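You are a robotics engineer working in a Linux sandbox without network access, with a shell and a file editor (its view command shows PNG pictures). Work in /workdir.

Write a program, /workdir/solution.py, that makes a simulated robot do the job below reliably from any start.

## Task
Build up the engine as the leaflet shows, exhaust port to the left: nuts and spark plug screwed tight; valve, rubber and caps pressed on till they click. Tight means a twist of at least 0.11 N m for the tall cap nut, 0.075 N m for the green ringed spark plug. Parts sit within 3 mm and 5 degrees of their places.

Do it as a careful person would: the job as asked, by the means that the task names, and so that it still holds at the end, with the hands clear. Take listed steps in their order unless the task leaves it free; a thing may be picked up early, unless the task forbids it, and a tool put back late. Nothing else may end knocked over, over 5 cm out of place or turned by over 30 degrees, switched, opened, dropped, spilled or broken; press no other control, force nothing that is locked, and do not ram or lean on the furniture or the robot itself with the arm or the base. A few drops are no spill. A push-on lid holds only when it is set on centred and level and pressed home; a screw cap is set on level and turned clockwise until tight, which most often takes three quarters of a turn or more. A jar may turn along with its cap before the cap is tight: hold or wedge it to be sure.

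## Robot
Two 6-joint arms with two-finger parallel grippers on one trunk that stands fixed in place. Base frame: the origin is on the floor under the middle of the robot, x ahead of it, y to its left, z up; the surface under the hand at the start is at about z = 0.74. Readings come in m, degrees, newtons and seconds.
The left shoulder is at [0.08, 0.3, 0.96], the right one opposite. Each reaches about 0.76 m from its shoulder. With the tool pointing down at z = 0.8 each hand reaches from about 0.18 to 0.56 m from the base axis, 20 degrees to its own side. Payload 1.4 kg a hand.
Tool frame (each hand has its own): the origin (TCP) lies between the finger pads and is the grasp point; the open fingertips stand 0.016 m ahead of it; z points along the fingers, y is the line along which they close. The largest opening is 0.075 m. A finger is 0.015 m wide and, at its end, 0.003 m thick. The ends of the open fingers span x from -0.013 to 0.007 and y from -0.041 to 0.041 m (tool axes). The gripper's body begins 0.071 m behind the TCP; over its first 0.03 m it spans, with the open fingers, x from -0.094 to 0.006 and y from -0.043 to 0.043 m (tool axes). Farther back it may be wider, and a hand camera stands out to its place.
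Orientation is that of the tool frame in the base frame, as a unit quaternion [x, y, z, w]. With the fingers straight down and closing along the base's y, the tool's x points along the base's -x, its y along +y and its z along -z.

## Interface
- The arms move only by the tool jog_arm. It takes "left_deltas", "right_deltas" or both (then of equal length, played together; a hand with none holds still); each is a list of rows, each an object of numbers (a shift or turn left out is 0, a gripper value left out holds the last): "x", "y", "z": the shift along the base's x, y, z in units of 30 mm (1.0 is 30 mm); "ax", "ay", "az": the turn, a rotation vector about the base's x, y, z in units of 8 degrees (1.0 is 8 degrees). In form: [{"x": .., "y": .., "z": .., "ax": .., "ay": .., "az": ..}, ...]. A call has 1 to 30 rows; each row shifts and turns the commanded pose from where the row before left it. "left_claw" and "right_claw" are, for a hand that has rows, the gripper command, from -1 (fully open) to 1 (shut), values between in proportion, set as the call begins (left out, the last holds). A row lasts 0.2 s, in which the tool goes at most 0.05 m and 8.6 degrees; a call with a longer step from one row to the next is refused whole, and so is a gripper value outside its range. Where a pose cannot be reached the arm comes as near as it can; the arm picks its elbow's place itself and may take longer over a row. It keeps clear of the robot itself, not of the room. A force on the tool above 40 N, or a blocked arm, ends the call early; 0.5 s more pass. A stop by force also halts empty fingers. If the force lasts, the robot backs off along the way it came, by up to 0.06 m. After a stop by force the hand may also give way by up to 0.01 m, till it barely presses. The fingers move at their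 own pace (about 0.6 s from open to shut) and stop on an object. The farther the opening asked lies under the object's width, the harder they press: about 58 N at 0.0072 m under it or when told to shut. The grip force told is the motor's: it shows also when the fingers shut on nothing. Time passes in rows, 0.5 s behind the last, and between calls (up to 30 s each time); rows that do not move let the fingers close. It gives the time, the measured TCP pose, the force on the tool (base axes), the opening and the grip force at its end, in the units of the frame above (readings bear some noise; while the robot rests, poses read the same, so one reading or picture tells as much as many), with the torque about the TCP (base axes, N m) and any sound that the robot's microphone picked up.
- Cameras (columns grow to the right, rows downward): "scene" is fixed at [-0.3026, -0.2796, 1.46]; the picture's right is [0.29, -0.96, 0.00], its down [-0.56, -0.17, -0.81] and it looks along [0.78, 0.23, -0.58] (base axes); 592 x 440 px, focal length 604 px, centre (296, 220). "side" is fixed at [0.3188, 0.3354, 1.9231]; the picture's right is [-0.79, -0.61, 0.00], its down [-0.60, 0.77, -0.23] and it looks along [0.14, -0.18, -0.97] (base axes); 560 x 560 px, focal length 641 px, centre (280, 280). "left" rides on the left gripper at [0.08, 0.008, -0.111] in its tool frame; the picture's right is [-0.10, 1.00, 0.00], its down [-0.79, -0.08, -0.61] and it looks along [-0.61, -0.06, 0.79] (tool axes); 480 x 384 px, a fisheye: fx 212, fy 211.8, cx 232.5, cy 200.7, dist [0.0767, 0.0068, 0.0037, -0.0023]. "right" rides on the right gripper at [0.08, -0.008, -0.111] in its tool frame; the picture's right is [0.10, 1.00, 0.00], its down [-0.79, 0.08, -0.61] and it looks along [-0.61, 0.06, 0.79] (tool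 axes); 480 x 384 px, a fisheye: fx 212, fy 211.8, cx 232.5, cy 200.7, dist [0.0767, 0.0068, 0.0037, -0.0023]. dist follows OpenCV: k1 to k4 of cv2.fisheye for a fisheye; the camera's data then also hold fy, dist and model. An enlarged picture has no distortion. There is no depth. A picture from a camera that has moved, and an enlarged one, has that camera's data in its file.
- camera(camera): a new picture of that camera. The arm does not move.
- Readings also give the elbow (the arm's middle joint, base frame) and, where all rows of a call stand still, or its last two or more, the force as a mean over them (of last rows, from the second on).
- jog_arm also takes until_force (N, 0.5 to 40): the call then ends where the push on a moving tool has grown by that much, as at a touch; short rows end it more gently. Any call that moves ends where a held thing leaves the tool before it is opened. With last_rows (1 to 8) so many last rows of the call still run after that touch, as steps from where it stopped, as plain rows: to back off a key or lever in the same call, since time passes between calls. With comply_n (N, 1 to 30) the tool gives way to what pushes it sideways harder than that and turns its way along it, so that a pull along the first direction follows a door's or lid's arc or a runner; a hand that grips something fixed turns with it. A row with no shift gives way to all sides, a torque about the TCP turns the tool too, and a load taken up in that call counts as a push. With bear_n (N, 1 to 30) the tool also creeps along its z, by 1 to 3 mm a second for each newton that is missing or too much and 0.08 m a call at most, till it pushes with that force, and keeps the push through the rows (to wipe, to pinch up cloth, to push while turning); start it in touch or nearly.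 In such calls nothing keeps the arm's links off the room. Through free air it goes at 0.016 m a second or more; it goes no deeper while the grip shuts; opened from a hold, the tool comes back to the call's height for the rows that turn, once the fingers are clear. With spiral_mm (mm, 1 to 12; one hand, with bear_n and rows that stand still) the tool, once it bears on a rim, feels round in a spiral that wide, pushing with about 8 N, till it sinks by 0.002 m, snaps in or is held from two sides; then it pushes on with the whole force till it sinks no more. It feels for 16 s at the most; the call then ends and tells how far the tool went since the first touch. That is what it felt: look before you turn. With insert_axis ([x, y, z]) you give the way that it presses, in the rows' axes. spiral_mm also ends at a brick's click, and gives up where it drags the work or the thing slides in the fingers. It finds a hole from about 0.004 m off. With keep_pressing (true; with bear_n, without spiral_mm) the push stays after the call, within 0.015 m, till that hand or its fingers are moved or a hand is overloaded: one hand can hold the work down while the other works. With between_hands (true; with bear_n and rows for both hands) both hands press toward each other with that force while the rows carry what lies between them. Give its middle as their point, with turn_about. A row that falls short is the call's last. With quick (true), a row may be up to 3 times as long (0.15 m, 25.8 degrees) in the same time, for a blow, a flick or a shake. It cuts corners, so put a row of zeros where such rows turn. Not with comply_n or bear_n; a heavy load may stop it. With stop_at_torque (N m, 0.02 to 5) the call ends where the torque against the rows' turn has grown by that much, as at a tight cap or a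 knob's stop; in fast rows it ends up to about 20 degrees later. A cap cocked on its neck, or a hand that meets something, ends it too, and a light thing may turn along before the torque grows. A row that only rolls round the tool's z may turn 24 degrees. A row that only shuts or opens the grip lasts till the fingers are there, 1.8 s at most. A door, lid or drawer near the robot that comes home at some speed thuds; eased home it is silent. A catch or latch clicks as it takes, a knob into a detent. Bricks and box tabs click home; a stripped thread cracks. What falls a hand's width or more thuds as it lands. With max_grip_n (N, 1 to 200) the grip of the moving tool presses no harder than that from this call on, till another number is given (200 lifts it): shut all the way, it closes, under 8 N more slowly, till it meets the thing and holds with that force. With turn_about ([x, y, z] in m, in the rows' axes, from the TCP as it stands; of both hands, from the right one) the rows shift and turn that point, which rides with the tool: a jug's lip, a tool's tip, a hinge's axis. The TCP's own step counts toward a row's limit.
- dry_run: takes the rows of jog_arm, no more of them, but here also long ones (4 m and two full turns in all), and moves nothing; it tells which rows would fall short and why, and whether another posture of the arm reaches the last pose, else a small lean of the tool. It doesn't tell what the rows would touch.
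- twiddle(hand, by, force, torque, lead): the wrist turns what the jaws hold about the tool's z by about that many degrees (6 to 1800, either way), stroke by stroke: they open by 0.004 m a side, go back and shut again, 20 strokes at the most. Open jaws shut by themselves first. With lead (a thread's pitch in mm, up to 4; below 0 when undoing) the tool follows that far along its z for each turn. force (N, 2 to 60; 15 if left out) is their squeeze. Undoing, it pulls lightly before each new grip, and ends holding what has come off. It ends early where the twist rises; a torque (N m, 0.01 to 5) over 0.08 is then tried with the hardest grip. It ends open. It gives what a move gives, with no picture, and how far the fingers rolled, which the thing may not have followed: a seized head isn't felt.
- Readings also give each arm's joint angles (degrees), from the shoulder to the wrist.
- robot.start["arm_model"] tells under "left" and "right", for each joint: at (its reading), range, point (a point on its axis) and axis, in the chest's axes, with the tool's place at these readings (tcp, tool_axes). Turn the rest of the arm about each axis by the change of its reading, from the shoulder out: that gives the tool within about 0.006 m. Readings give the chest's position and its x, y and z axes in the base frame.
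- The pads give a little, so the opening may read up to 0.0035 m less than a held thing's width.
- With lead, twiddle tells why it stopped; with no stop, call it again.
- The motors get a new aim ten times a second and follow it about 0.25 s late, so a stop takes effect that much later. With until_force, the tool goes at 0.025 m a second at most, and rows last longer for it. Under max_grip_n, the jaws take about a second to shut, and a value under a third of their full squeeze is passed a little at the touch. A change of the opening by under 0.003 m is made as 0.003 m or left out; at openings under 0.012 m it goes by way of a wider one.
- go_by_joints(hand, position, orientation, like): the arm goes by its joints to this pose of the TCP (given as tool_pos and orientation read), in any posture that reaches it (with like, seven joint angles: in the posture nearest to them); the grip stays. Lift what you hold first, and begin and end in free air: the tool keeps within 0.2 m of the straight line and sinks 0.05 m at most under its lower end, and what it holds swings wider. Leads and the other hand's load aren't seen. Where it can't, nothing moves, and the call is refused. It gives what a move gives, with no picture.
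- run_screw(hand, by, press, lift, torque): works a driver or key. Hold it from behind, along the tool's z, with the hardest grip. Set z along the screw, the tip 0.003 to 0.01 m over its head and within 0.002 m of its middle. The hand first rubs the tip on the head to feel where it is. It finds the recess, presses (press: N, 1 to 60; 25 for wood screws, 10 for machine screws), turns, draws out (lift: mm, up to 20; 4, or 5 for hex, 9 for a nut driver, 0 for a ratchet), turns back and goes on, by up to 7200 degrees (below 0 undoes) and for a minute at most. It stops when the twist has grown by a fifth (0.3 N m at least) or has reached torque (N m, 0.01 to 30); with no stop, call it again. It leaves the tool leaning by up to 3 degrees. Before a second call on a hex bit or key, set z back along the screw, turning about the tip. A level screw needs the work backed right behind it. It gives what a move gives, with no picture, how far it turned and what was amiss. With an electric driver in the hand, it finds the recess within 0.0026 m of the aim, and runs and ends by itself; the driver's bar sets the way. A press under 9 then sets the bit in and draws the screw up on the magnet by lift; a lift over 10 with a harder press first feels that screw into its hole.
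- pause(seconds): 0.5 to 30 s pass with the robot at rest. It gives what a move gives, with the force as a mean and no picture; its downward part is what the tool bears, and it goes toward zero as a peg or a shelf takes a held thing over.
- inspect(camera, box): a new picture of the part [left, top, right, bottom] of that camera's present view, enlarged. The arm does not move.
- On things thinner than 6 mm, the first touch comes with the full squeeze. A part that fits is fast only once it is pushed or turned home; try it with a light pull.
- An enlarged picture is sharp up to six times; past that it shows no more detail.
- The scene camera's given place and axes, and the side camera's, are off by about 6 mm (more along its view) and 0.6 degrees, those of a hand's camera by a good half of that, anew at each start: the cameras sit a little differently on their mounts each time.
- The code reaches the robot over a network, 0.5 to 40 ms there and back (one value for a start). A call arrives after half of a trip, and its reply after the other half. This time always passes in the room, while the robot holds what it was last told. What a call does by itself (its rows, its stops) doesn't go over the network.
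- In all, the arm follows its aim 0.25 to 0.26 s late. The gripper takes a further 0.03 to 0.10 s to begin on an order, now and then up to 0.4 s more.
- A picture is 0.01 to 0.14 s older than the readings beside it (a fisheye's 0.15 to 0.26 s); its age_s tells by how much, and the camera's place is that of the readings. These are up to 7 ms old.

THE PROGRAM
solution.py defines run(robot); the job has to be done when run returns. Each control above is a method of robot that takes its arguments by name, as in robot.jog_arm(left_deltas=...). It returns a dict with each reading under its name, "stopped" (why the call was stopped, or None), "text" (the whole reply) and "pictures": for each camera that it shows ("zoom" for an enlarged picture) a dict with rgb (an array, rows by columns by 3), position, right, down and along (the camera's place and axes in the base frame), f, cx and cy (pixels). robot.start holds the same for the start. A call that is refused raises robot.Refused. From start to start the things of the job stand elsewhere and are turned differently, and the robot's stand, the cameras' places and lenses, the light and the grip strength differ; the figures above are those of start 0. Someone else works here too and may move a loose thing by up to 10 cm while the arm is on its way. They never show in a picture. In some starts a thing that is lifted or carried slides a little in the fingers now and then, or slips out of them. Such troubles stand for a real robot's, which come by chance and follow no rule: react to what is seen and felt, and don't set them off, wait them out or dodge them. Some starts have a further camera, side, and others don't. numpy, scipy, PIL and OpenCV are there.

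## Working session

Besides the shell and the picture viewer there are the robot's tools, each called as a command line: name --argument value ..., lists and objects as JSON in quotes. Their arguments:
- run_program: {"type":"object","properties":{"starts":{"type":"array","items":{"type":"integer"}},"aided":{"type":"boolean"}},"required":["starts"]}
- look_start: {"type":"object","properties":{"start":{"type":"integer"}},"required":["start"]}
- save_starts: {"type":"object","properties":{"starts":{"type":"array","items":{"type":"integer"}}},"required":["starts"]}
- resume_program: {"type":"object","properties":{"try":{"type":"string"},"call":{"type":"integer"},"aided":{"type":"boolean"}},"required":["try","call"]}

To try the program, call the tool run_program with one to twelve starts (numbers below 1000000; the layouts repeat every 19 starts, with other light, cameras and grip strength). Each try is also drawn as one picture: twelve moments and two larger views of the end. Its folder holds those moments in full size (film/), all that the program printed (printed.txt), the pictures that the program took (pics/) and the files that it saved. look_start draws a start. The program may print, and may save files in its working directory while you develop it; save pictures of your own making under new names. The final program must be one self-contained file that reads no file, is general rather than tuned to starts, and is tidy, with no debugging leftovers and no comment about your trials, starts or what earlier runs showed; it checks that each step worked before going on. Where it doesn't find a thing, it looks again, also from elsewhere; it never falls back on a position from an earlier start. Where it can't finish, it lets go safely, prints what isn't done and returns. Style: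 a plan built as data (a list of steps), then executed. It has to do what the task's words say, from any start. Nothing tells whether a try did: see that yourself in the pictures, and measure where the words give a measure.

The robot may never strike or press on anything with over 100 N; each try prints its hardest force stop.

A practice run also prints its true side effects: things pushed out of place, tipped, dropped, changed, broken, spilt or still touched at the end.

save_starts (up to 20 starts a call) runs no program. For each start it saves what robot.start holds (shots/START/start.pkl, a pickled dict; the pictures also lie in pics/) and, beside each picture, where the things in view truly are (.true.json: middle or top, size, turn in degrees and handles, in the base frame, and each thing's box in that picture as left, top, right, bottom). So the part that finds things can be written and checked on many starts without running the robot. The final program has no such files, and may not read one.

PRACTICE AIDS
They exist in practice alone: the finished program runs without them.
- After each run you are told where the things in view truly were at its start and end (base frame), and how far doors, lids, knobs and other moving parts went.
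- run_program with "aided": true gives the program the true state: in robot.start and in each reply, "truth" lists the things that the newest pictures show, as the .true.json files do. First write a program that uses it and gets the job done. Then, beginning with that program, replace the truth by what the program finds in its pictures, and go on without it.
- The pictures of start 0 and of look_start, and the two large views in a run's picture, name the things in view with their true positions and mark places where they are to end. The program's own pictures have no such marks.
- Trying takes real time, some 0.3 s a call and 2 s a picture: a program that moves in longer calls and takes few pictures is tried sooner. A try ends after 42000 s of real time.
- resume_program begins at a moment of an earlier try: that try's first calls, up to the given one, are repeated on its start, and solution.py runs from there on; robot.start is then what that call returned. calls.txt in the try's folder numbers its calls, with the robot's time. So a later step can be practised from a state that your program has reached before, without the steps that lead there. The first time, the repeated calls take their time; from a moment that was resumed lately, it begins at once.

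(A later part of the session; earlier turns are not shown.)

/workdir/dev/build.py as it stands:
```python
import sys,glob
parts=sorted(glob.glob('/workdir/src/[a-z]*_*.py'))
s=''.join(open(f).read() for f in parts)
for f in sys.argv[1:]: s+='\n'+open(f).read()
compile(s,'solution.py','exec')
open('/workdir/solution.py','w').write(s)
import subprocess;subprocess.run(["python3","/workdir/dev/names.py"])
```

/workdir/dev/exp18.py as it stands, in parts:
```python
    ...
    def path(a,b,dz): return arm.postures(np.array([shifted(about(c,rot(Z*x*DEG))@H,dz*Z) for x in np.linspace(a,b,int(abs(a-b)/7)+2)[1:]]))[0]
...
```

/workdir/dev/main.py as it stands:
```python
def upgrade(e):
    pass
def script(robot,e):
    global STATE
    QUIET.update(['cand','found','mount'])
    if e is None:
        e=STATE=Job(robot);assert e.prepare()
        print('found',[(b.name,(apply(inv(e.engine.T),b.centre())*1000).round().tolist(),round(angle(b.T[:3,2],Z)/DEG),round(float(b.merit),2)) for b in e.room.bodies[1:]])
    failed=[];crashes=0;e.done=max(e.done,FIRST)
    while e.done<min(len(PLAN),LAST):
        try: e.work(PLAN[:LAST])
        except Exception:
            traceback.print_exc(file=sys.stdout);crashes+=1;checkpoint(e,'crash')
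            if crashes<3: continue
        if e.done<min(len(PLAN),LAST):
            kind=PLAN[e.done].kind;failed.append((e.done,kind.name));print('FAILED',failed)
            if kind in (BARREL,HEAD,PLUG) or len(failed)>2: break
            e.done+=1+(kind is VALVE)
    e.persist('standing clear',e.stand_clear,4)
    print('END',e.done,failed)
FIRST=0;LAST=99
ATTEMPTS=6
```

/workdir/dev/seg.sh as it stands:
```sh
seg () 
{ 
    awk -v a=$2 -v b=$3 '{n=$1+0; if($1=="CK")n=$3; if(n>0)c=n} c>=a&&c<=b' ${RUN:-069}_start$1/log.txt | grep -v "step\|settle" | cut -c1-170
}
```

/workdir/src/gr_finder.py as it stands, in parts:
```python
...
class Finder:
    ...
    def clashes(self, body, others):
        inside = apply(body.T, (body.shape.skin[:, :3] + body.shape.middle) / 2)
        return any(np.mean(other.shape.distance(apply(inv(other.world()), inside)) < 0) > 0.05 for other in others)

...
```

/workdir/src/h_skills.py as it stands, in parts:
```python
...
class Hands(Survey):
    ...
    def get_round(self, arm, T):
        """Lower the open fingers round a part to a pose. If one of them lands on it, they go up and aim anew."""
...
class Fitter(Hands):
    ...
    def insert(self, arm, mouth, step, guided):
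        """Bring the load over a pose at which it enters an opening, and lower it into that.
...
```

```bash
cd /workdir; cat src/gr_finder.py src/gs_survey.py
```

```text
# ---------------------------------------------------------------- telling things by their colour and outline

# Redness, yellowness and brightness, each less that of the bench.
HUES = [("bench", 0, 0, -0.15), ("grey", -0.2, -0.15, 0), ("grey", -0.05, 0, -1.5), ("wood", 0.03, 0.21, 0.1),
        ("wood", -0.02, 0.09, 0.65), ("yellow", 0.03, 0.5, 0), ("copper", 0.29, 0.33, 0), ("copper", 0.15, 0.15, 0.7),
        ("green", -0.6, 0.1, 0), ("red", 0.35, -0.08, -0.1), ("scarlet", 0.85, 0.1, -0.1)]
HUE_SCALE = np.array([9, 9, 1.3], np.float32)


def fill(canvas, pixels):
    outline = cv2.convexHull(np.round(np.clip(pixels, -2e4, 2e4) * 8).astype(np.int32))
    cv2.fillConvexPoly(canvas, outline, 1, shift=3)


def bench_tint(views, cells):
    """The commonest colour that these views show at points of the bench."""
    samples = np.vstack([view.tints(cells, view.covers) for view in views])
    samples = samples[thinned(len(samples), 1500)]
    alike = np.linalg.norm(samples[:, None, :2] - samples[:, :2], axis=2) < 0.06
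    warm = samples[:, :2].sum(1) > np.quantile(samples[:, :2].sum(1), 0.1) + 0.15
    return np.median(samples[alike[np.argmax(alike.sum(1) * (0.3 + warm))]], axis=0)


def hue_shares(rgb, bench):
    """For each named colour: how surely, out of 255, each pixel has it."""
    colour, named = tint(rgb) - np.float32(bench), collections.defaultdict(float)
    apart = np.array([np.sum(((colour - np.float32(hue[1:])) * HUE_SCALE) ** 2, -1) for hue in HUES])
    shares = np.exp(apart.min(0) - apart)
    for hue, share in zip(HUES, shares / shares.sum(0)):
        named[hue[0]] += share
    return {name: np.uint8(255 * share + 0.5) for name, share in named.items()}


class Chart:
    """A view at half size, sorted by colour, with masks for what is accounted for."""

    def __init__(self, view, room):
        self.view = view
        self.shares = hue_shares(cv2.resize(view.soft, None, fx=0.5, fy=0.5, interpolation=cv2.INTER_AREA), view.arm.bench)
        self.masks = collections.defaultdict(self.blank)
        self.paint(self.masks["bench"], apply(room.engine.T, level(list(itertools.product(*zip(*BENCH))), 0)))
        for *centre, radius in view.limbs:
            self.paint(self.masks["blind"], centre + radius * 1.3 * np.vstack([np.eye(3), -np.eye(3)]))
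        for body in view.covers + [room.trunk] + room.bodies:
            self.add(body)

    def blank(self):
        return np.zeros(self.shares["bench"].shape, np.uint8)

    def pixels(self, points):
        return (self.view.project(points) - 0.5) / 2

    def paint(self, canvas, points):
        """Fill the outline of the convex solid with these corners, as far as it is ahead of the camera."""
        camera = self.view.frame.world()
        depth = (points - camera[:3, 3]) @ camera[:3, 2] - 0.01
        near, far = points[depth <= 0], points[depth > 0]
        share = depth[depth > 0, None] / (depth[depth > 0, None] - depth[depth <= 0])
        if len(far):
            cuts = far[:, None] + share[..., None] * (near - far[:, None])
            fill(canvas, self.pixels(np.vstack([far, cuts.reshape(-1, 3)])))

    def add(self, body):
        T = body.world()
        for corners, colour in zip(body.shape.hulls, body.shape.colours):
            self.paint(self.masks[colour if colour in ("wood", "red") else "blind"], apply(T, corners))

    def evidence(self, hues):
        """Up to 0.5 where a thing of these colours shows, down to -0.5 where it does not."""
        wide, narrow = ({name: change(self.masks[name], np.ones((5, 5), np.uint8)) for name in ("wood", "red", "blind")}
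                        for change in (cv2.dilate, cv2.erode))
        share = sum(self.shares[hue] / 255 * (1 - wide.get(hue, 0)) for hue in hues)
        if hues is GREY:
            share = share + self.shares["bench"] / 510 * (narrow["wood"] | narrow["red"])
        return np.where(wide["blind"] | (1 - self.masks["bench"]), -0.04, share - 0.5).astype(np.float32)

    def shows(self, points):
        """The share of the points that are in plain sight."""
        inside = self.view.inside(self.view.project(points))
        columns, rows = np.round(self.pixels(points[inside])).astype(int).T
        return np.sum(self.masks["blind"][rows, columns] == 0) / len(points)


class Finder:
    """Finds things in a set of views, and adds them to the room. The sought sort is also tried in odd poses."""

    def __init__(self, room, views, sought=None):
        self.room, self.sought, self.charts = room, sought, [Chart(view, room) for view in views]
        self.hands = list(dict.fromkeys(view.frame.parent for view in views))

    def add(self, body):
        self.room.bodies.append(body)
        for chart in self.charts:
            chart.add(body)

    def best_charts(self, point, radius, most=3):
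        """The charts, one for each place of the camera, that show a ball best."""
        ring, worths = point + level(np.vstack([polygon(0.75 * radius, 8), [0, 0]]), 0), {}
        for chart in self.charts:
            share, view = chart.shows(ring), chart.view
            worth = share ** 3 / max(view.pixel_size(point), radius / 100) * unit(view.eye() - point)[2]
            if share > 0.3 and worth > worths.get(view.frame.parent, (0,))[0]:
                worths[view.frame.parent] = worth, chart
        ranked = sorted(worths.values(), key=lambda item: -item[0])
        return [chart for worth, chart in ranked[:most] if worth > 0.2 * ranked[0][0]]

    def spots(self, sort, most):
        """Where there are patches of a sort's colour that could be a thing of that sort."""
        size, found = np.sort(sort.shape.high - sort.shape.low), []
        for chart in self.charts:
            patches = cv2.morphologyEx((chart.found > 0.1).astype(np.uint8), cv2.MORPH_OPEN, np.ones((2, 2), np.uint8))
            _, _, stats, middles = cv2.connectedComponentsWithStats(patches)
            for area, pixel in zip(stats[1:, 4], middles[1:] * 2 + 0.5):
                point = chart.view.on_level(pixel, TABLE + size[0] / 2)
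                point = chart.view.on_level(pixel, self.room.floor(point[None])[0] + size[0] * 0.7)
                share = area * (2 * chart.view.pixel_size(point)) ** 2 / (size[1] * size[2])
                if 0.08 < share < 4 and area > 8:
                    found.append((min(share, 0.5, 1 / share) / chart.view.pixel_size(point) ** 0.3, point))
        spots, points, worth = [], np.array([point for _, point in found]), np.array([worth for worth, _ in found])
        while len(spots) < most and worth.any():
            near = np.linalg.norm(points[:, None] - points, axis=2) < 0.004 + 0.4 * sort.shape.radius
            group = near[np.argmax(near @ worth * (worth > 0))] * worth
            spots.append(group @ points / group.sum())
            worth[group > 0] = 0
        return spots

    def weigh(self, charts, shape, poses, slack):
        """Shift each pose to where the shape's upper faces best cover its colour. Gives the areas and poses."""
        centre = np.mean([apply(T, shape.middle) for T in poses], 0)
        centre[2] = min(centre[2], TABLE + 0.045)
        cell = max(shape.radius / 16, 0.7 * MM)
        half, reach, patches, results = 26, math.ceil(slack / cell), [], []
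        steps = np.arange(-half - reach, half + reach + 1) * cell
        grid = centre + np.stack(np.broadcast_arrays(steps, steps[:, None], 0.0), -1)
        for chart in charts:
            patch = cv2.remap(chart.found, chart.pixels(grid).astype(np.float32), None, cv2.INTER_LINEAR, borderValue=-0.04)
            patches.append(patch * np.float32(unit(chart.view.eye() - centre)[2] * cell ** 2 / len(charts)))
        ends = np.cumsum([len(hull) for hull in shape.hulls])[:-1]
        for T in poses:
            corners, total = apply(T, shape.corners), 0
            upper = np.split(shape.distance(shape.corners + T[2, :3] * MM) > 0.3 * MM, ends)
            for chart, patch in zip(charts, patches):
                eye = chart.view.eye()
                flat = eye + (corners - eye) * (centre[2] - eye[2]) / np.minimum(corners[:, 2:] - eye[2], -0.02)
                whole, tops = np.zeros((2, 2 * half + 1, 2 * half + 1), np.uint8)
                for pixels, top in zip(np.split((flat - centre)[:, :2] / cell + half, ends), upper):
                    fill(whole, pixels)
                    if top.any():
                        fill(tops, pixels[top])
                total = total + cv2.matchTemplate(patch, np.float32(0.25 * whole + 0.75 * tops), cv2.TM_CCORR)
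            area, shift = best_shift(total, cell)
            results.append((area, shifted(T, [*shift, 0])))
        return sorted(results, key=lambda result: -result[0])

    def candidates(self, charts, sort, spot):
        """The likeliest poses near a spot, each with the area that it accounts for and whether it lies flat."""
        shape, step = sort.shape, (5 if sort.shape.radius > 0.05 else 10) * DEG

        def placed(rests, point, sink=0.0):
            poses = [shifted(T, point * [1, 1, 0]) for rest in rests for T in sort.turned(rest, step)]
            return [shifted(self.room.dropped(shape, T), (sort.lift - sink) * Z) for T in poses]

        def best(poses, slack):
            first = self.weigh(charts, shape, poses, slack)
            other = [item for item in first if angle(first[0][1][:3, 0] + 2 * first[0][1][:3, 2],
                                                     item[1][:3, 0] + 2 * item[1][:3, 2]) > 50 * DEG]
            return first[:1] + other[:1]

        found = []
        for rest in sort.rests:
            middle = spot
            for slack in (0.008 + 0.6 * shape.radius, 0.3 * shape.radius)[:1 + (shape.radius > 0.1)]:
                middle = apply(best(placed([rest], middle), slack)[0][1], shape.middle)
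            for sink in {0.0, sort.lift}:
                found += [(area, T, True) for area, T in best(placed([rest], middle, sink), 0.2 * shape.radius)]
        middle = apply(max(found, key=lambda item: item[0])[1], shape.middle)
        floors = self.room.floor(middle + level(polygon(shape.radius, 12), 0))
        if sort.slants and floors.max() > TABLE:
            found += [(area, T, False) for area, T in best(placed(sort.slants, middle), 0.3 * shape.radius)]
        if floors.max() > TABLE + 0.02:
            steep = [T for T in sort.rests + sort.slants if T[2, 2] > 0.7]
            for sink in (0.012, 0.027):
                found += [(area, T, False) for area, T in best(placed(steep, spot, sink), 0.6 * shape.radius)]
        return found

    def tumbled(self, charts, sort, spot):
        """The likeliest poses near a spot of a part that may lie at any angle."""
        shape, big = sort.shape, sort.shape.radius > 0.04
        spins = range(0, 360 // sort.order, 15) if sort.order else [0]
        rests = [tipped(shape, tilt, spin) for tilt in sort.tilts for spin in spins]
        poses = [shifted(turn(Z, yaw * DEG) @ rest, spot * [1, 1, 0]) for rest in rests for yaw in range(0, 360, 15)]
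        poses = [shifted(self.room.dropped(shape, T), rise * Z) for T in poses for rise in ((0, 0.007) if big else (0,))]
        kept = []
        for _, T in self.weigh(charts, shape, poses, 0.6 * shape.radius):
            if len(kept) < 24 and (big or all(norm(T[:3, 2] - other[:3, 2]) > 0.25 for other in kept)):
                kept.append(T)
        return kept

    def refine(self, charts, body, flat, sway):
        """Fit a body's edges, with the cameras' places in doubt by a sway. Gives the share that was found, and their number."""
        views = [chart.view for chart in charts]
        hands, pairs = [view.frame.parent for view in views], [(view, body) for view in views]
        before, covers = [hand.T for hand in hands], self.room.bodies + [self.room.trunk]
        slack, tilt = 0.003 + 0.04 * body.shape.radius, (0.7 if flat else 8) * DEG
        body.doubt((slack, slack, 0.0003 if flat else 0.004), (tilt, tilt, 6 * DEG), np.eye(3))
        free = [body] + [hand.doubt(sway, 1e-4) for hand in hands]
        fit(pairs, free, covers, max(slack, 3 * sway), 200)
        results = np.array(fit(pairs, free, covers, MM, 200))
        for hand, T in zip(hands, before):
            hand.T = T
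        return results[:, 0] @ results[:, 1] / max(results[:, 1].sum(), 1), results[:, 1].mean()

    def clashes(self, body, others):
        inside = apply(body.T, (body.shape.skin[:, :3] + body.shape.middle) / 2)
        return any(np.mean(other.shape.distance(apply(inv(other.world()), inside)) < 0) > 0.05 for other in others)

    def judge(self, sort, least, spot, hint=None):
        """The best thing of a sort near a spot or at a hinted pose; None if its merit is under the least."""
        charts, shape = self.best_charts(spot, sort.shape.radius), sort.shape
        if not charts:
            return None
        full = 0.35 * np.prod(np.sort(shape.high - shape.low)[1:])

        def tried(T, flat, sway=0.6 * MM):
            body = Part(sort, T)
            match, count = self.refine(charts, body, flat, sway)
            area = self.weigh(charts, shape, [body.T], 1e-6)[0][0] / full
            body.flat, body.sway = flat, sway
            body.merit = 0.5 + (match - 0.5) * min(count / 50, 1) + 0.2 * np.clip(area, 0, 1.5) + 0.03 * flat - 0.04 * (sway > MM)
            body.support = (match - 0.4) * count ** 0.5 + 3 * area + 0.3 * flat
            trace('  cand', sort.name, apply(inv(self.room.engine.T), body.centre()) * 1000, angle(body.T[:3, 2], Z) / DEG, flat, area, match, count, body.merit, body.support)
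            return body

        found = self.candidates(charts, sort, spot) if hint is None else [(1.0, hint, True)]
        most = max(area for area, _, _ in found)
        bodies = [tried(T, flat) for area, T, flat in found if area > 0.25 * most > 0]
        if sort is self.sought and max((body.merit for body in bodies), default=1) < 0.95:
            bodies += [tried(T, flat, 2 * MM) for area, T, flat in found if area > 0.25 * most]
            if hint is None and most > 0.15 * full and max(body.merit for body in bodies) < 0.95:
                middle = apply(max(found, key=lambda item: item[0])[1], shape.middle)
                bodies += [tried(T, False, 2 * MM) for T in self.tumbled(charts, sort, middle)]
        solid = [body for body in self.room.bodies if body.name != "block"]
        bodies = [body for body in bodies if body.merit > least and not self.clashes(body, solid)]
        if bodies:
            best = max(bodies, key=lambda body: body.merit)
            twins = [best.T @ twin for twin in sort.twins]
            twins = [T for T in twins if not best.flat or any(abs(T[2, 2] - rest[2, 2]) < 0.1 for rest in sort.rests)]
            return max([best] + [tried(T, best.flat, best.sway) for T in twins], key=lambda body: body.support)
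        return None

    def find(self, wanted, hints=(), spots=None, least=0.74):
        """Look for things of sorts that share their colours; the list names a sort once for each thing.

        Hints are pairs of a sort and a pose at which it is likely to be. With spots, it looks only there."""
        wanted, found = list(wanted), []
        for chart in self.charts:
            chart.found = chart.evidence(wanted[0].hues)
        results = [self.judge(sort, least, apply(T, sort.shape.middle), T) for sort, T in hints if sort in wanted]
        results += [self.judge(sort, least, spot) for sort in dict.fromkeys(wanted)
                    for spot in spots or self.spots(sort, 2 + 2 * len(wanted))]
        for body in sorted(filter(None, results), key=lambda body: -body.merit):
            if not self.clashes(body, found):
                trace(' found', body.name, apply(inv(self.room.engine.T), body.centre()) * 1000, angle(body.T[:3, 2], Z) / DEG, body.merit, body.kind in wanted)
            if body.kind in wanted and not self.clashes(body, found):
                wanted.remove(body.kind)
                found.append(body)
                self.add(body)
        return found

    def align(self, bodies):
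        """Make the places of the camera agree with each other on the big things."""
        engine = self.room.engine
        pairs = [(chart.view, body) for body in [engine] + bodies
                 for chart in self.best_charts(body.centre(), 0.7 * body.shape.radius, len(self.hands))]
        free = [hand.doubt(1.5 * MM, 0.25 * DEG) for hand in self.hands]
        for body in bodies:
            body.T = pose((*body.T[:2, 3], TABLE), rot(Z * heading(body.T[:3, 0])))
            free.append(body.doubt((0.003, 0.003, 1e-5), (1e-5, 1e-5, 0.02)))
        fit(pairs, free, self.room.bodies, 4 * MM, 250)


# ---------------------------------------------------------------- finding the things on the bench

FIXTURES = [BLOCK, BOARD, RACK, LEAFLET]
BIG_THINGS = [[BLOCK, BOARD], [BASE_GASKET], [HEAD_GASKET], [RACK], [BARREL, HEAD], [LEAFLET]]
SMALL_THINGS = [[OIL_CAP, WASHER], [PLUG_CAP], [VALVE, RUBBER, PLUG], [NUT, DOWEL]]


class Survey(Eyes):
    """Looking over the bench."""

    def __init__(self, robot):
        super().__init__(robot)
        self.eyes = []

    def things(self, *sorts):
        return [body for body in self.room.bodies if getattr(body, "kind", None) in sorts]

    def loose(self, kind):
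        return [part for part in self.things(kind) if not part.fitted]

    def nearest_arm(self, point):
        return min(self.arms, key=lambda arm: norm(arm.linkage.foot - point))

    def bench_cells(self):
        grid = np.array(list(itertools.product(np.arange(-0.54, 0.53, 0.025), np.arange(-0.25, 0.33, 0.025))))
        cells = apply(self.engine.T, level(grid, 0.01))
        return cells[(cells[:, 0] > 0.18) & (self.engine.shape.distance(level(grid, 0.014)) > 0.003)]

    def scan(self, cells, times, far=(0.33, 0.45)):
        """Pictures that show each of these points from so many sides. The camera shuns the places of earlier scans."""
        wanted, tries, sides, earlier = np.full(len(cells), times), np.zeros(len(cells)), [], self.eyes
        apart = np.linalg.norm(cells[:, None] - cells, axis=2)

        def want(eyes):
            return sum(6 * np.exp(-np.sum((eyes - eye) ** 2, 1) / 0.12 ** 2) for eye in earlier)

        for _ in range(6 * times):
            worth = wanted * (tries < times)
            if worth.sum() < max(len(cells) / 30, 1):
                return
            chosen = np.argmax((apart < 0.2) @ worth * (worth > 0))
            target = cells[chosen]
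            tries[apart[chosen] < 0.09] += 1
            arm = self.nearest_arm(target)
            arm.other.park()
            covers = self.covers(arm) + [self.room.trunk]
            if not arm.face(target, far, (45, 90), want, lambda eye: unhidden(eye, target[None], covers)[0]):
                continue
            views = [arm.picture(target, 0.3)]
            earlier.append(views[0].eye())
            way = earlier[-1] - cells
            local = apply(inv(views[0].frame.world()), cells)
            todo = (wanted > 0) & (np.linalg.norm(way, axis=1) < 0.55) & (unit(way)[:, 2] > 0.6)
            todo &= np.all(np.abs(local[:, :2]) < local[:, 2:] * [1.3, 1.0], axis=1)
            for side in sides:
                todo &= np.sum(side * unit(way), 1) < math.cos(15 * DEG)
            todo[todo] = unhidden(earlier[-1], cells[todo], covers + views[0].covers)
            todo &= past_balls(earlier[-1], cells, views[0].limbs)
            sides.append(np.zeros_like(cells))
            while todo.any() and len(views) < 9:
                gain = (apart < 0.1) @ (todo * 1.0) * todo
                if gain.max() < 6 and len(views) > 1:
                    break
                views.append(arm.picture(cells[todo & (apart[gain.argmax()] < 0.1)].mean(0), 0.11))
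                shown = todo & views[-1].inside(views[-1].project(cells), 25)
                wanted[shown] -= 1
                sides[-1][shown] = unit(way[shown])
                todo[shown], todo[gain.argmax()] = False, False
            yield from views

    def close_views(self, part, count):
        """A wide and a close picture of a part from each of so many sides; one of them shows an end of it."""
        point, radius, axis, ways = part.centre(), part.shape.radius, part.world()[:3, 2], []
        ring = point + level(np.vstack([polygon(0.7 * radius, 6), [0, 0]]), 0)

        def want(eyes):
            way = unit(eyes - point)
            return sum((5 * np.exp(-np.sum((way - old) ** 2, 1) / 0.35 ** 2) for old in ways), 3 * np.maximum(0.6 - abs(way @ axis), 0))

        for _ in range(count):
            for share, arm in itertools.product((0.8, 0.4), sorted(self.arms, key=lambda one: norm(one.linkage.foot - point))):
                covers = [body for body in self.room.bodies if body.shape.distance(apply(inv(body.world()), point[None]))[0] > 0
                          and body is not part] + [self.room.trunk]
                arm.other.park()
                if arm.face(point, (0.17 + radius, 0.3 + radius), (40, 90), want, lambda eye: unhidden(eye, ring, covers).mean() > share):
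                    yield from (arm.picture(point, 0.2), arm.picture(point, radius + 0.025))
                    ways.append(unit(apply(arm.hand.T, arm.mount[:3, 3]) - point))
                    break

    def hints(self):
        """Where things are likely to be, going by those that have been found."""
        hints = []
        for board in self.things(BOARD):
            hints += [(WASHER, board.T @ pose((x * MM, y * MM, 0.015))) for x, y in WASHER_RIBS]
            hints += [(NUT, board.T @ pose((x * MM, y * MM, 0.008))) for x, y in PEGS[:4]]
        for gasket in self.loose(BASE_GASKET) + self.loose(HEAD_GASKET):
            hints += [(RACK, pose((*gasket.T[:2, 3], TABLE), rot(Z * (heading(gasket.T[:3, 0]) + k * math.pi / 2))) @ pose(0.06 * X))
                      for k in range(4)]
        return hints

    def finder(self, views, sought):
        for arm in self.arms:
            if arm.bench is None and any(view.arm is arm for view in views):
                arm.bench = bench_tint([view for view in views if view.arm is arm], self.bench_cells())
        return Finder(self.room, views, sought)

    def survey(self, cells, far=(0.33, 0.45), sought=None):
        """Look over these points of the bench for all the things that are not yet known."""
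        views = list(self.scan(cells, 2, far))
        self.room.bodies = [body for body in self.room.bodies if body.name != "unknown"]
        finder = self.finder(views, sought)
        for groups in (BIG_THINGS, SMALL_THINGS):
            for group in groups:
                wanted = [sort for sort in group for _ in range(sort.count - len(self.things(sort)))]
                if wanted:
                    finder.find(wanted, self.hints())
            if groups is BIG_THINGS:
                finder.align(self.things(*FIXTURES))

    def port_votes(self, view, barrel):
        """How strongly a picture speaks for or against the exhaust port's being on each side of the barrel.

        Grey speaks for it only where that cannot be the colour of something behind."""
        bare, others = Body("barrel", BARE_BARREL, barrel.T), [body for body in self.room.bodies if body is not barrel]
        covers, votes = view.covers + others + [bare], []
        fit([(view, bare)], [bare.doubt(2 * MM, 0.5 * DEG)], covers, reach=4 * MM)
        for T in bare.T @ QUARTER_TURNS:
            points, normals = apply(T, PORT_WALL), unit((PORT_WALL - PORT_HEIGHT * Z) * [0, 1, 1]) @ T[:3, :3].T
            points = points[(np.sum(normals * unit(view.eye() - points), 1) > 0.5) & view.inside(view.project(points))]
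            points = points[unhidden(view.eye(), points, covers)]
            colour, ground = view.tints(points, []) - view.arm.bench, view.on_level(view.project(points), TABLE + 2 * MM)
            grey, bright = np.clip([-2 - 10 * colour[:, :2].sum(1), (colour[:, 2] + 0.4) / 0.3], -1, 1)
            plain = unhidden(view.eye(), ground, others) & on_bench(self.room, ground)
            votes.append(np.minimum(grey, np.where(unhidden(view.eye(), ground, [bare]), plain, bright)).sum() / 40)
        return np.array(votes)

    def find_port(self, barrel, views):
        """Turn the barrel by quarter turns till its exhaust port is where pictures show it, and note if that is sure."""
        votes = np.zeros(4)
        for view in itertools.islice(itertools.chain(views, self.close_views(barrel, 6)), 1, None, 2):
            votes += self.port_votes(view, barrel)
            barrel.sure = np.diff(np.sort(votes))[-1] > 1
            trace('port', votes)
            if barrel.sure:
                break
        barrel.T = barrel.T @ QUARTER_TURNS[votes.argmax()]

    def look_at(self, part):
        """Find a loose part anew from close by, however it lies. Gives None if it is not there.

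        A faint find holds only if pictures from further sides bear it out."""
        further, last = self.close_views(part, 7), None
        views = list(itertools.islice(further, 4))
        if not views:
            return part
        self.room.bodies.remove(part)
        while views:
            finder, hint = self.finder(views, part.kind), (last or part).rested(self.room)
            finder.align([body for body in self.things(*FIXTURES) if norm(body.centre() - part.centre()) < 0.25])
            found = next(iter(finder.find([part.kind], [(part.kind, hint)], [part.centre()], 0.52)), None)
            for view in views[1::2]: show(view, [found] if found else [], 'look at')
            trace('look at', part.name, found and (gap(part.T, found.T) * np.repeat([1000, 1 / DEG], 3), round(float(found.merit), 2)))
            if found is None:
                break
            again = last and norm(found.centre() - last.centre()) < 4 * MM and angle(found.T[:3, 2], last.T[:3, 2]) < 10 * DEG
            if found.merit > (0.64 if again else 0.8):
                found.T = found.rested(self.room, 4 * DEG)
                if part.kind is BARREL:
                    self.find_port(found, views)
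                return found
            views, last = list(itertools.islice(further, 4)), found
            self.room.bodies.remove(found)
        return None

    def search(self, kind, last):
        """Look for a part round the place where it was last known to be, and then all over the bench."""
        cells = self.bench_cells()
        nearby = [] if last is None else [(cells[np.linalg.norm((cells - last)[:, :2], axis=1) < 0.15], (0.26, 0.38))]
        for area, far in nearby + [(cells, (0.33, 0.45)), (cells, (0.26, 0.36))]:
            self.survey(area, far, kind)
            for part in self.loose(kind):
                part = self.look_at(part)
                if part is not None:
                    return part
        raise Trouble(f"no {kind.name} is to be found")
```

```bash
cd /workdir; cat > /tmp/e7.py <<'EOF'
import sys;sys.path.insert(0,'/workdir/dev');from sub import *
cut('src/gr_finder.py','''            if not self.clashes(body, found):
                trace''','''            if body.kind in wanted and not''','')
EOF
python3 /tmp/e7.py; cd dev; python3 final.py /tmp/final.py; cat > x3.py <<'EOF'
def upgrade(e):
    for b in e.room.bodies:
        if isinstance(b,Part) and not hasattr(b,'sure'): b.sure=True
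    e.strokes=[]
LAST=9
EOF
python3 build.py harness.py main.py x3.py; grep -n "CK call 7[56]" ../runs/076_start98/log.txt
```

```text
undefined SNAP in restore
unused __getattr__
unused pack
490:CK call 758 t 912 cpu 196 placed head gasket
494:CK call 760 t 912 cpu 197 done 8 head gasket
Traceback (most recent call last):
  File "/workdir/dev/final.py", line 13, in <module>
    assert not [n.id for n in ast.walk(tree) if isinstance(n,ast.Name) and n.id in DEV|{'G6','said','describe','open'}]
           ^^^^^^^^^^^^^^^^^^^^^^^^^^^^^^^^^^^^^^^^^^^^^^^^^^^^^^^^^^^^^^^^^^^^^^^^^^^^^^^^^^^^^^^^^^^^^^^^^^^^^^^^^^^^
AssertionError
```

resume_program --try "076_start98" --call 760

```text
start 98: the program ran to its end; ended at 1137 s after 161 calls; force stops 0; side effects: none; picture: runs/080_start98/film.png
truly, at the start (base frame, m): base gasket middle [0.545, 0.183, 0.755], turned -135.0 degrees; copper head gasket middle [0.629, 0.268, 0.755], turned -135.0 degrees; finned barrel middle [0.611, 0.067, 0.777], turned 57.0 degrees; cylinder head middle [0.796, 0.238, 0.756], turned 16.0 degrees; hollow dowel middle [0.53, 0.286, 0.748], turned -59.0 degrees; hollow dowel middle [0.425, -0.334, 0.748], turned -166.0 degrees; thick washer middle [0.412, 0.118, 0.756], turned -135.0 degrees; thick washer middle [0.377, 0.083, 0.756], turned -135.0 degrees; thick washer middle [0.342, 0.047, 0.756], turned -135.0 degrees; thick washer middle [0.306, 0.012, 0.756], turned -135.0 degrees; tall cap nut middle [0.476, 0.084, 0.754], turned 12.0 degrees; tall cap nut middle [0.377, 0.161, 0.747], turned -179.0 degrees; tall cap nut middle [0.371, 0.018, 0.761], turned -135.0 degrees; tall cap nut middle [0.294, 0.071, 0.747], turned 97.0 degrees; green ringed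 spark plug middle [0.469, -0.172, 0.756], turned -149.0 degrees; plug cap middle [0.373, -0.232, 0.75], turned 113.0 degrees
truly, at the end (base frame, m): copper head gasket middle [0.495, -0.056, 0.898], turned -136.0 degrees; finned barrel middle [0.503, -0.049, 0.86], turned -135.0 degrees; cylinder head middle [0.495, -0.057, 0.915], turned 45.0 degrees; thick washer middle [0.412, 0.118, 0.756], turned -135.0 degrees; thick washer middle [0.377, 0.083, 0.756], turned -135.0 degrees; thick washer middle [0.342, 0.047, 0.756], turned -135.0 degrees; thick washer middle [0.306, 0.012, 0.756], turned -135.0 degrees; tall cap nut middle [0.476, 0.084, 0.754], turned 12.0 degrees; tall cap nut middle [0.377, 0.161, 0.747], turned -179.0 degrees; tall cap nut middle [0.371, 0.018, 0.761], turned -135.0 degrees; tall cap nut middle [0.294, 0.071, 0.747], turned 97.0 degrees; green ringed spark plug middle [0.469, -0.172, 0.756], turned -149.0 degrees; plug cap middle [0.373, -0.232, 0.75], turned 113.0 degrees; reed valve middle [0.434, -0.117, 0.824], turned 45.0 degrees; inlet rubber middle [0.434, -0.117, 0.851], turned -152.0 degrees; oil filler cap middle [0.388, -0.147, 0.83], turned -39.0 degrees
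CK call 918 t 1127 cpu 89 done 9 head
END 9 []
```

```bash
cd /workdir; grep -nw "open\|G6\|said\|describe\|trace\|show\|record\|checkpoint\|troubled" src/*.py | grep -v "^[^:]*:[0-9]*: *\(trace\|show\|record\|checkpoint\|troubled\)(" | grep -v '"""' | cut -c1-170
```

```text
src/c_vision.py:203:            total = np.diag(np.r_[np.zeros(size), [trace.body.fuzz ** -2 for trace in traces]])
src/c_vision.py:204:            push = -total @ np.r_[np.zeros(size), [trace.swell for trace in traces]]
src/c_vision.py:205:            for trace, column in zip(traces, np.eye(len(traces))):
src/c_vision.py:206:                if len(trace.points):
src/c_vision.py:207:                    sigma = finest * (0.6 * trace.reach / finest) ** share
src/c_vision.py:208:                    errors, belief = trace.match(sigma)
src/c_vision.py:210:                    J = np.hstack([trace.jacobian(free), np.outer(trace.outward, column)])
src/c_vision.py:220:            for trace, change in zip(traces, step[size:]):
src/c_vision.py:221:                trace.swell += change
src/f_start.py:151:                doubts.append(math.log(np.trace(influence @ arm.linkage.spread @ influence.T))
src/g_parts.py:170:# open so wide and grip so hard; it sinks by its pitch at each turn, and it is tight when they feel this much more
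src/gs_survey.py:163:            for view in views[1::2]: show(view, [found] if found else [], 'look at')
src/h_skills.py:307:        for view in (own, other): show(view, [part], 'triangulate')
src/h_skills.py:333:        for view in views: show(view, [part] + marks, 'line up', view.covers)
src/h_skills.py:503:        It begins and ends over the first pose: open fingers that turn beside the part would catch on it.
```

```bash
cd /workdir/dev; sed -i "s/^assert not .*/assert not [n for n in ast.walk(tree) if isinstance(n,ast.Call) and getattr(n.func,'id',None) in DEV|{'G6','said','describe','open'}]/" final.py; python3 final.py /tmp/final.py; cd ../runs; . ../dev/seg.sh; RUN=080 seg 98 760 840 | grep -v "line up\|lock\|examine"; cd ../dev; python3 build.py harness.py main.py; cp -r ../src ../bak/src_081
rm -rf ../runs/07[345]_*/pics
```

```text
unused in start {'spin'}
3675 lines; over 120: 55 over 130: 9 max 138
768 look at head (array([0.23, 1.77, 0.09, 0.2 , 0.3 , 0.21]), 1.09)
768 plan head inf []
768 rake left [-108.25  -62.5     0.  ] 63.00
772 level [0. 0. 0. 0. 0. 0.]
774 rake at [-0.83 -2.58 -1.31  0.02  0.09  0.19]
775   sink 4.69 short 1.76
775 rake down [-1.58 -2.39 -4.49  0.03  0.22  0.19]
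776 raked [ 2.19  8.49 -3.09  0.03 -1.08  2.41]
785 look at head (array([-28.48,  -5.86,   1.47,   0.02,  -0.22,   2.31]), 1.02)
785 plan head inf []
785 rake left [-81.32 -81.32   0.  ] 45.00
789 level [-0.28 -0.09 -0.15  0.03 -0.07 -0.  ]
791 rake at [-0.66 -3.67  0.9  -0.22  0.09 -0.21]
792   sink 6.90 short 4.89
793   sink 6.90 short 3.82
793 rake down [-0.06 -3.59 -1.37 -0.26 -0.06 -0.19]
794 raked [ 3.88  7.54 -0.52  1.22 -0.65  1.3 ]
803 look at head (array([-22.39, -11.78,   1.09,   0.18,  -0.27,   2.74]), 1.04)
803 plan head 0.56 [('left', 'hold 12 lean 48', 'skew 0', 47, [0.0, -0.0, 0.16], 1.0)]
807 level [-1.24 -0.15  1.96  0.27  0.04 -0.18]
816 grip 34.90 of 33.20 56.30 [-0.05 -0.09 -0.3   1.6  -0.31 -0.11]
head: the left arm was stopped: stopped in row 8 (left hand): the held thing left the tool; the commanded pose is now the measured one
CK call 817 t 1051 cpu 77 trouble
828 look at head (array([-18.74,   7.41, -67.33,   1.52,   4.77,   1.15]), 1.0)
828 plan head 1.52 [('left', 'hold 12 lean 48', 'skew 0', 47, [0.0, 0.0, 0.16], 1.0)]
832 level [-0.09  0.4  -0.54  0.28  0.31  0.11]
840 grip 34.90 of 33.20 55.70 [ 0.62 -0.62  0.22  1.22  0.2   1.  ]
undefined SNAP in restore
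unused __getattr__
unused pack
```

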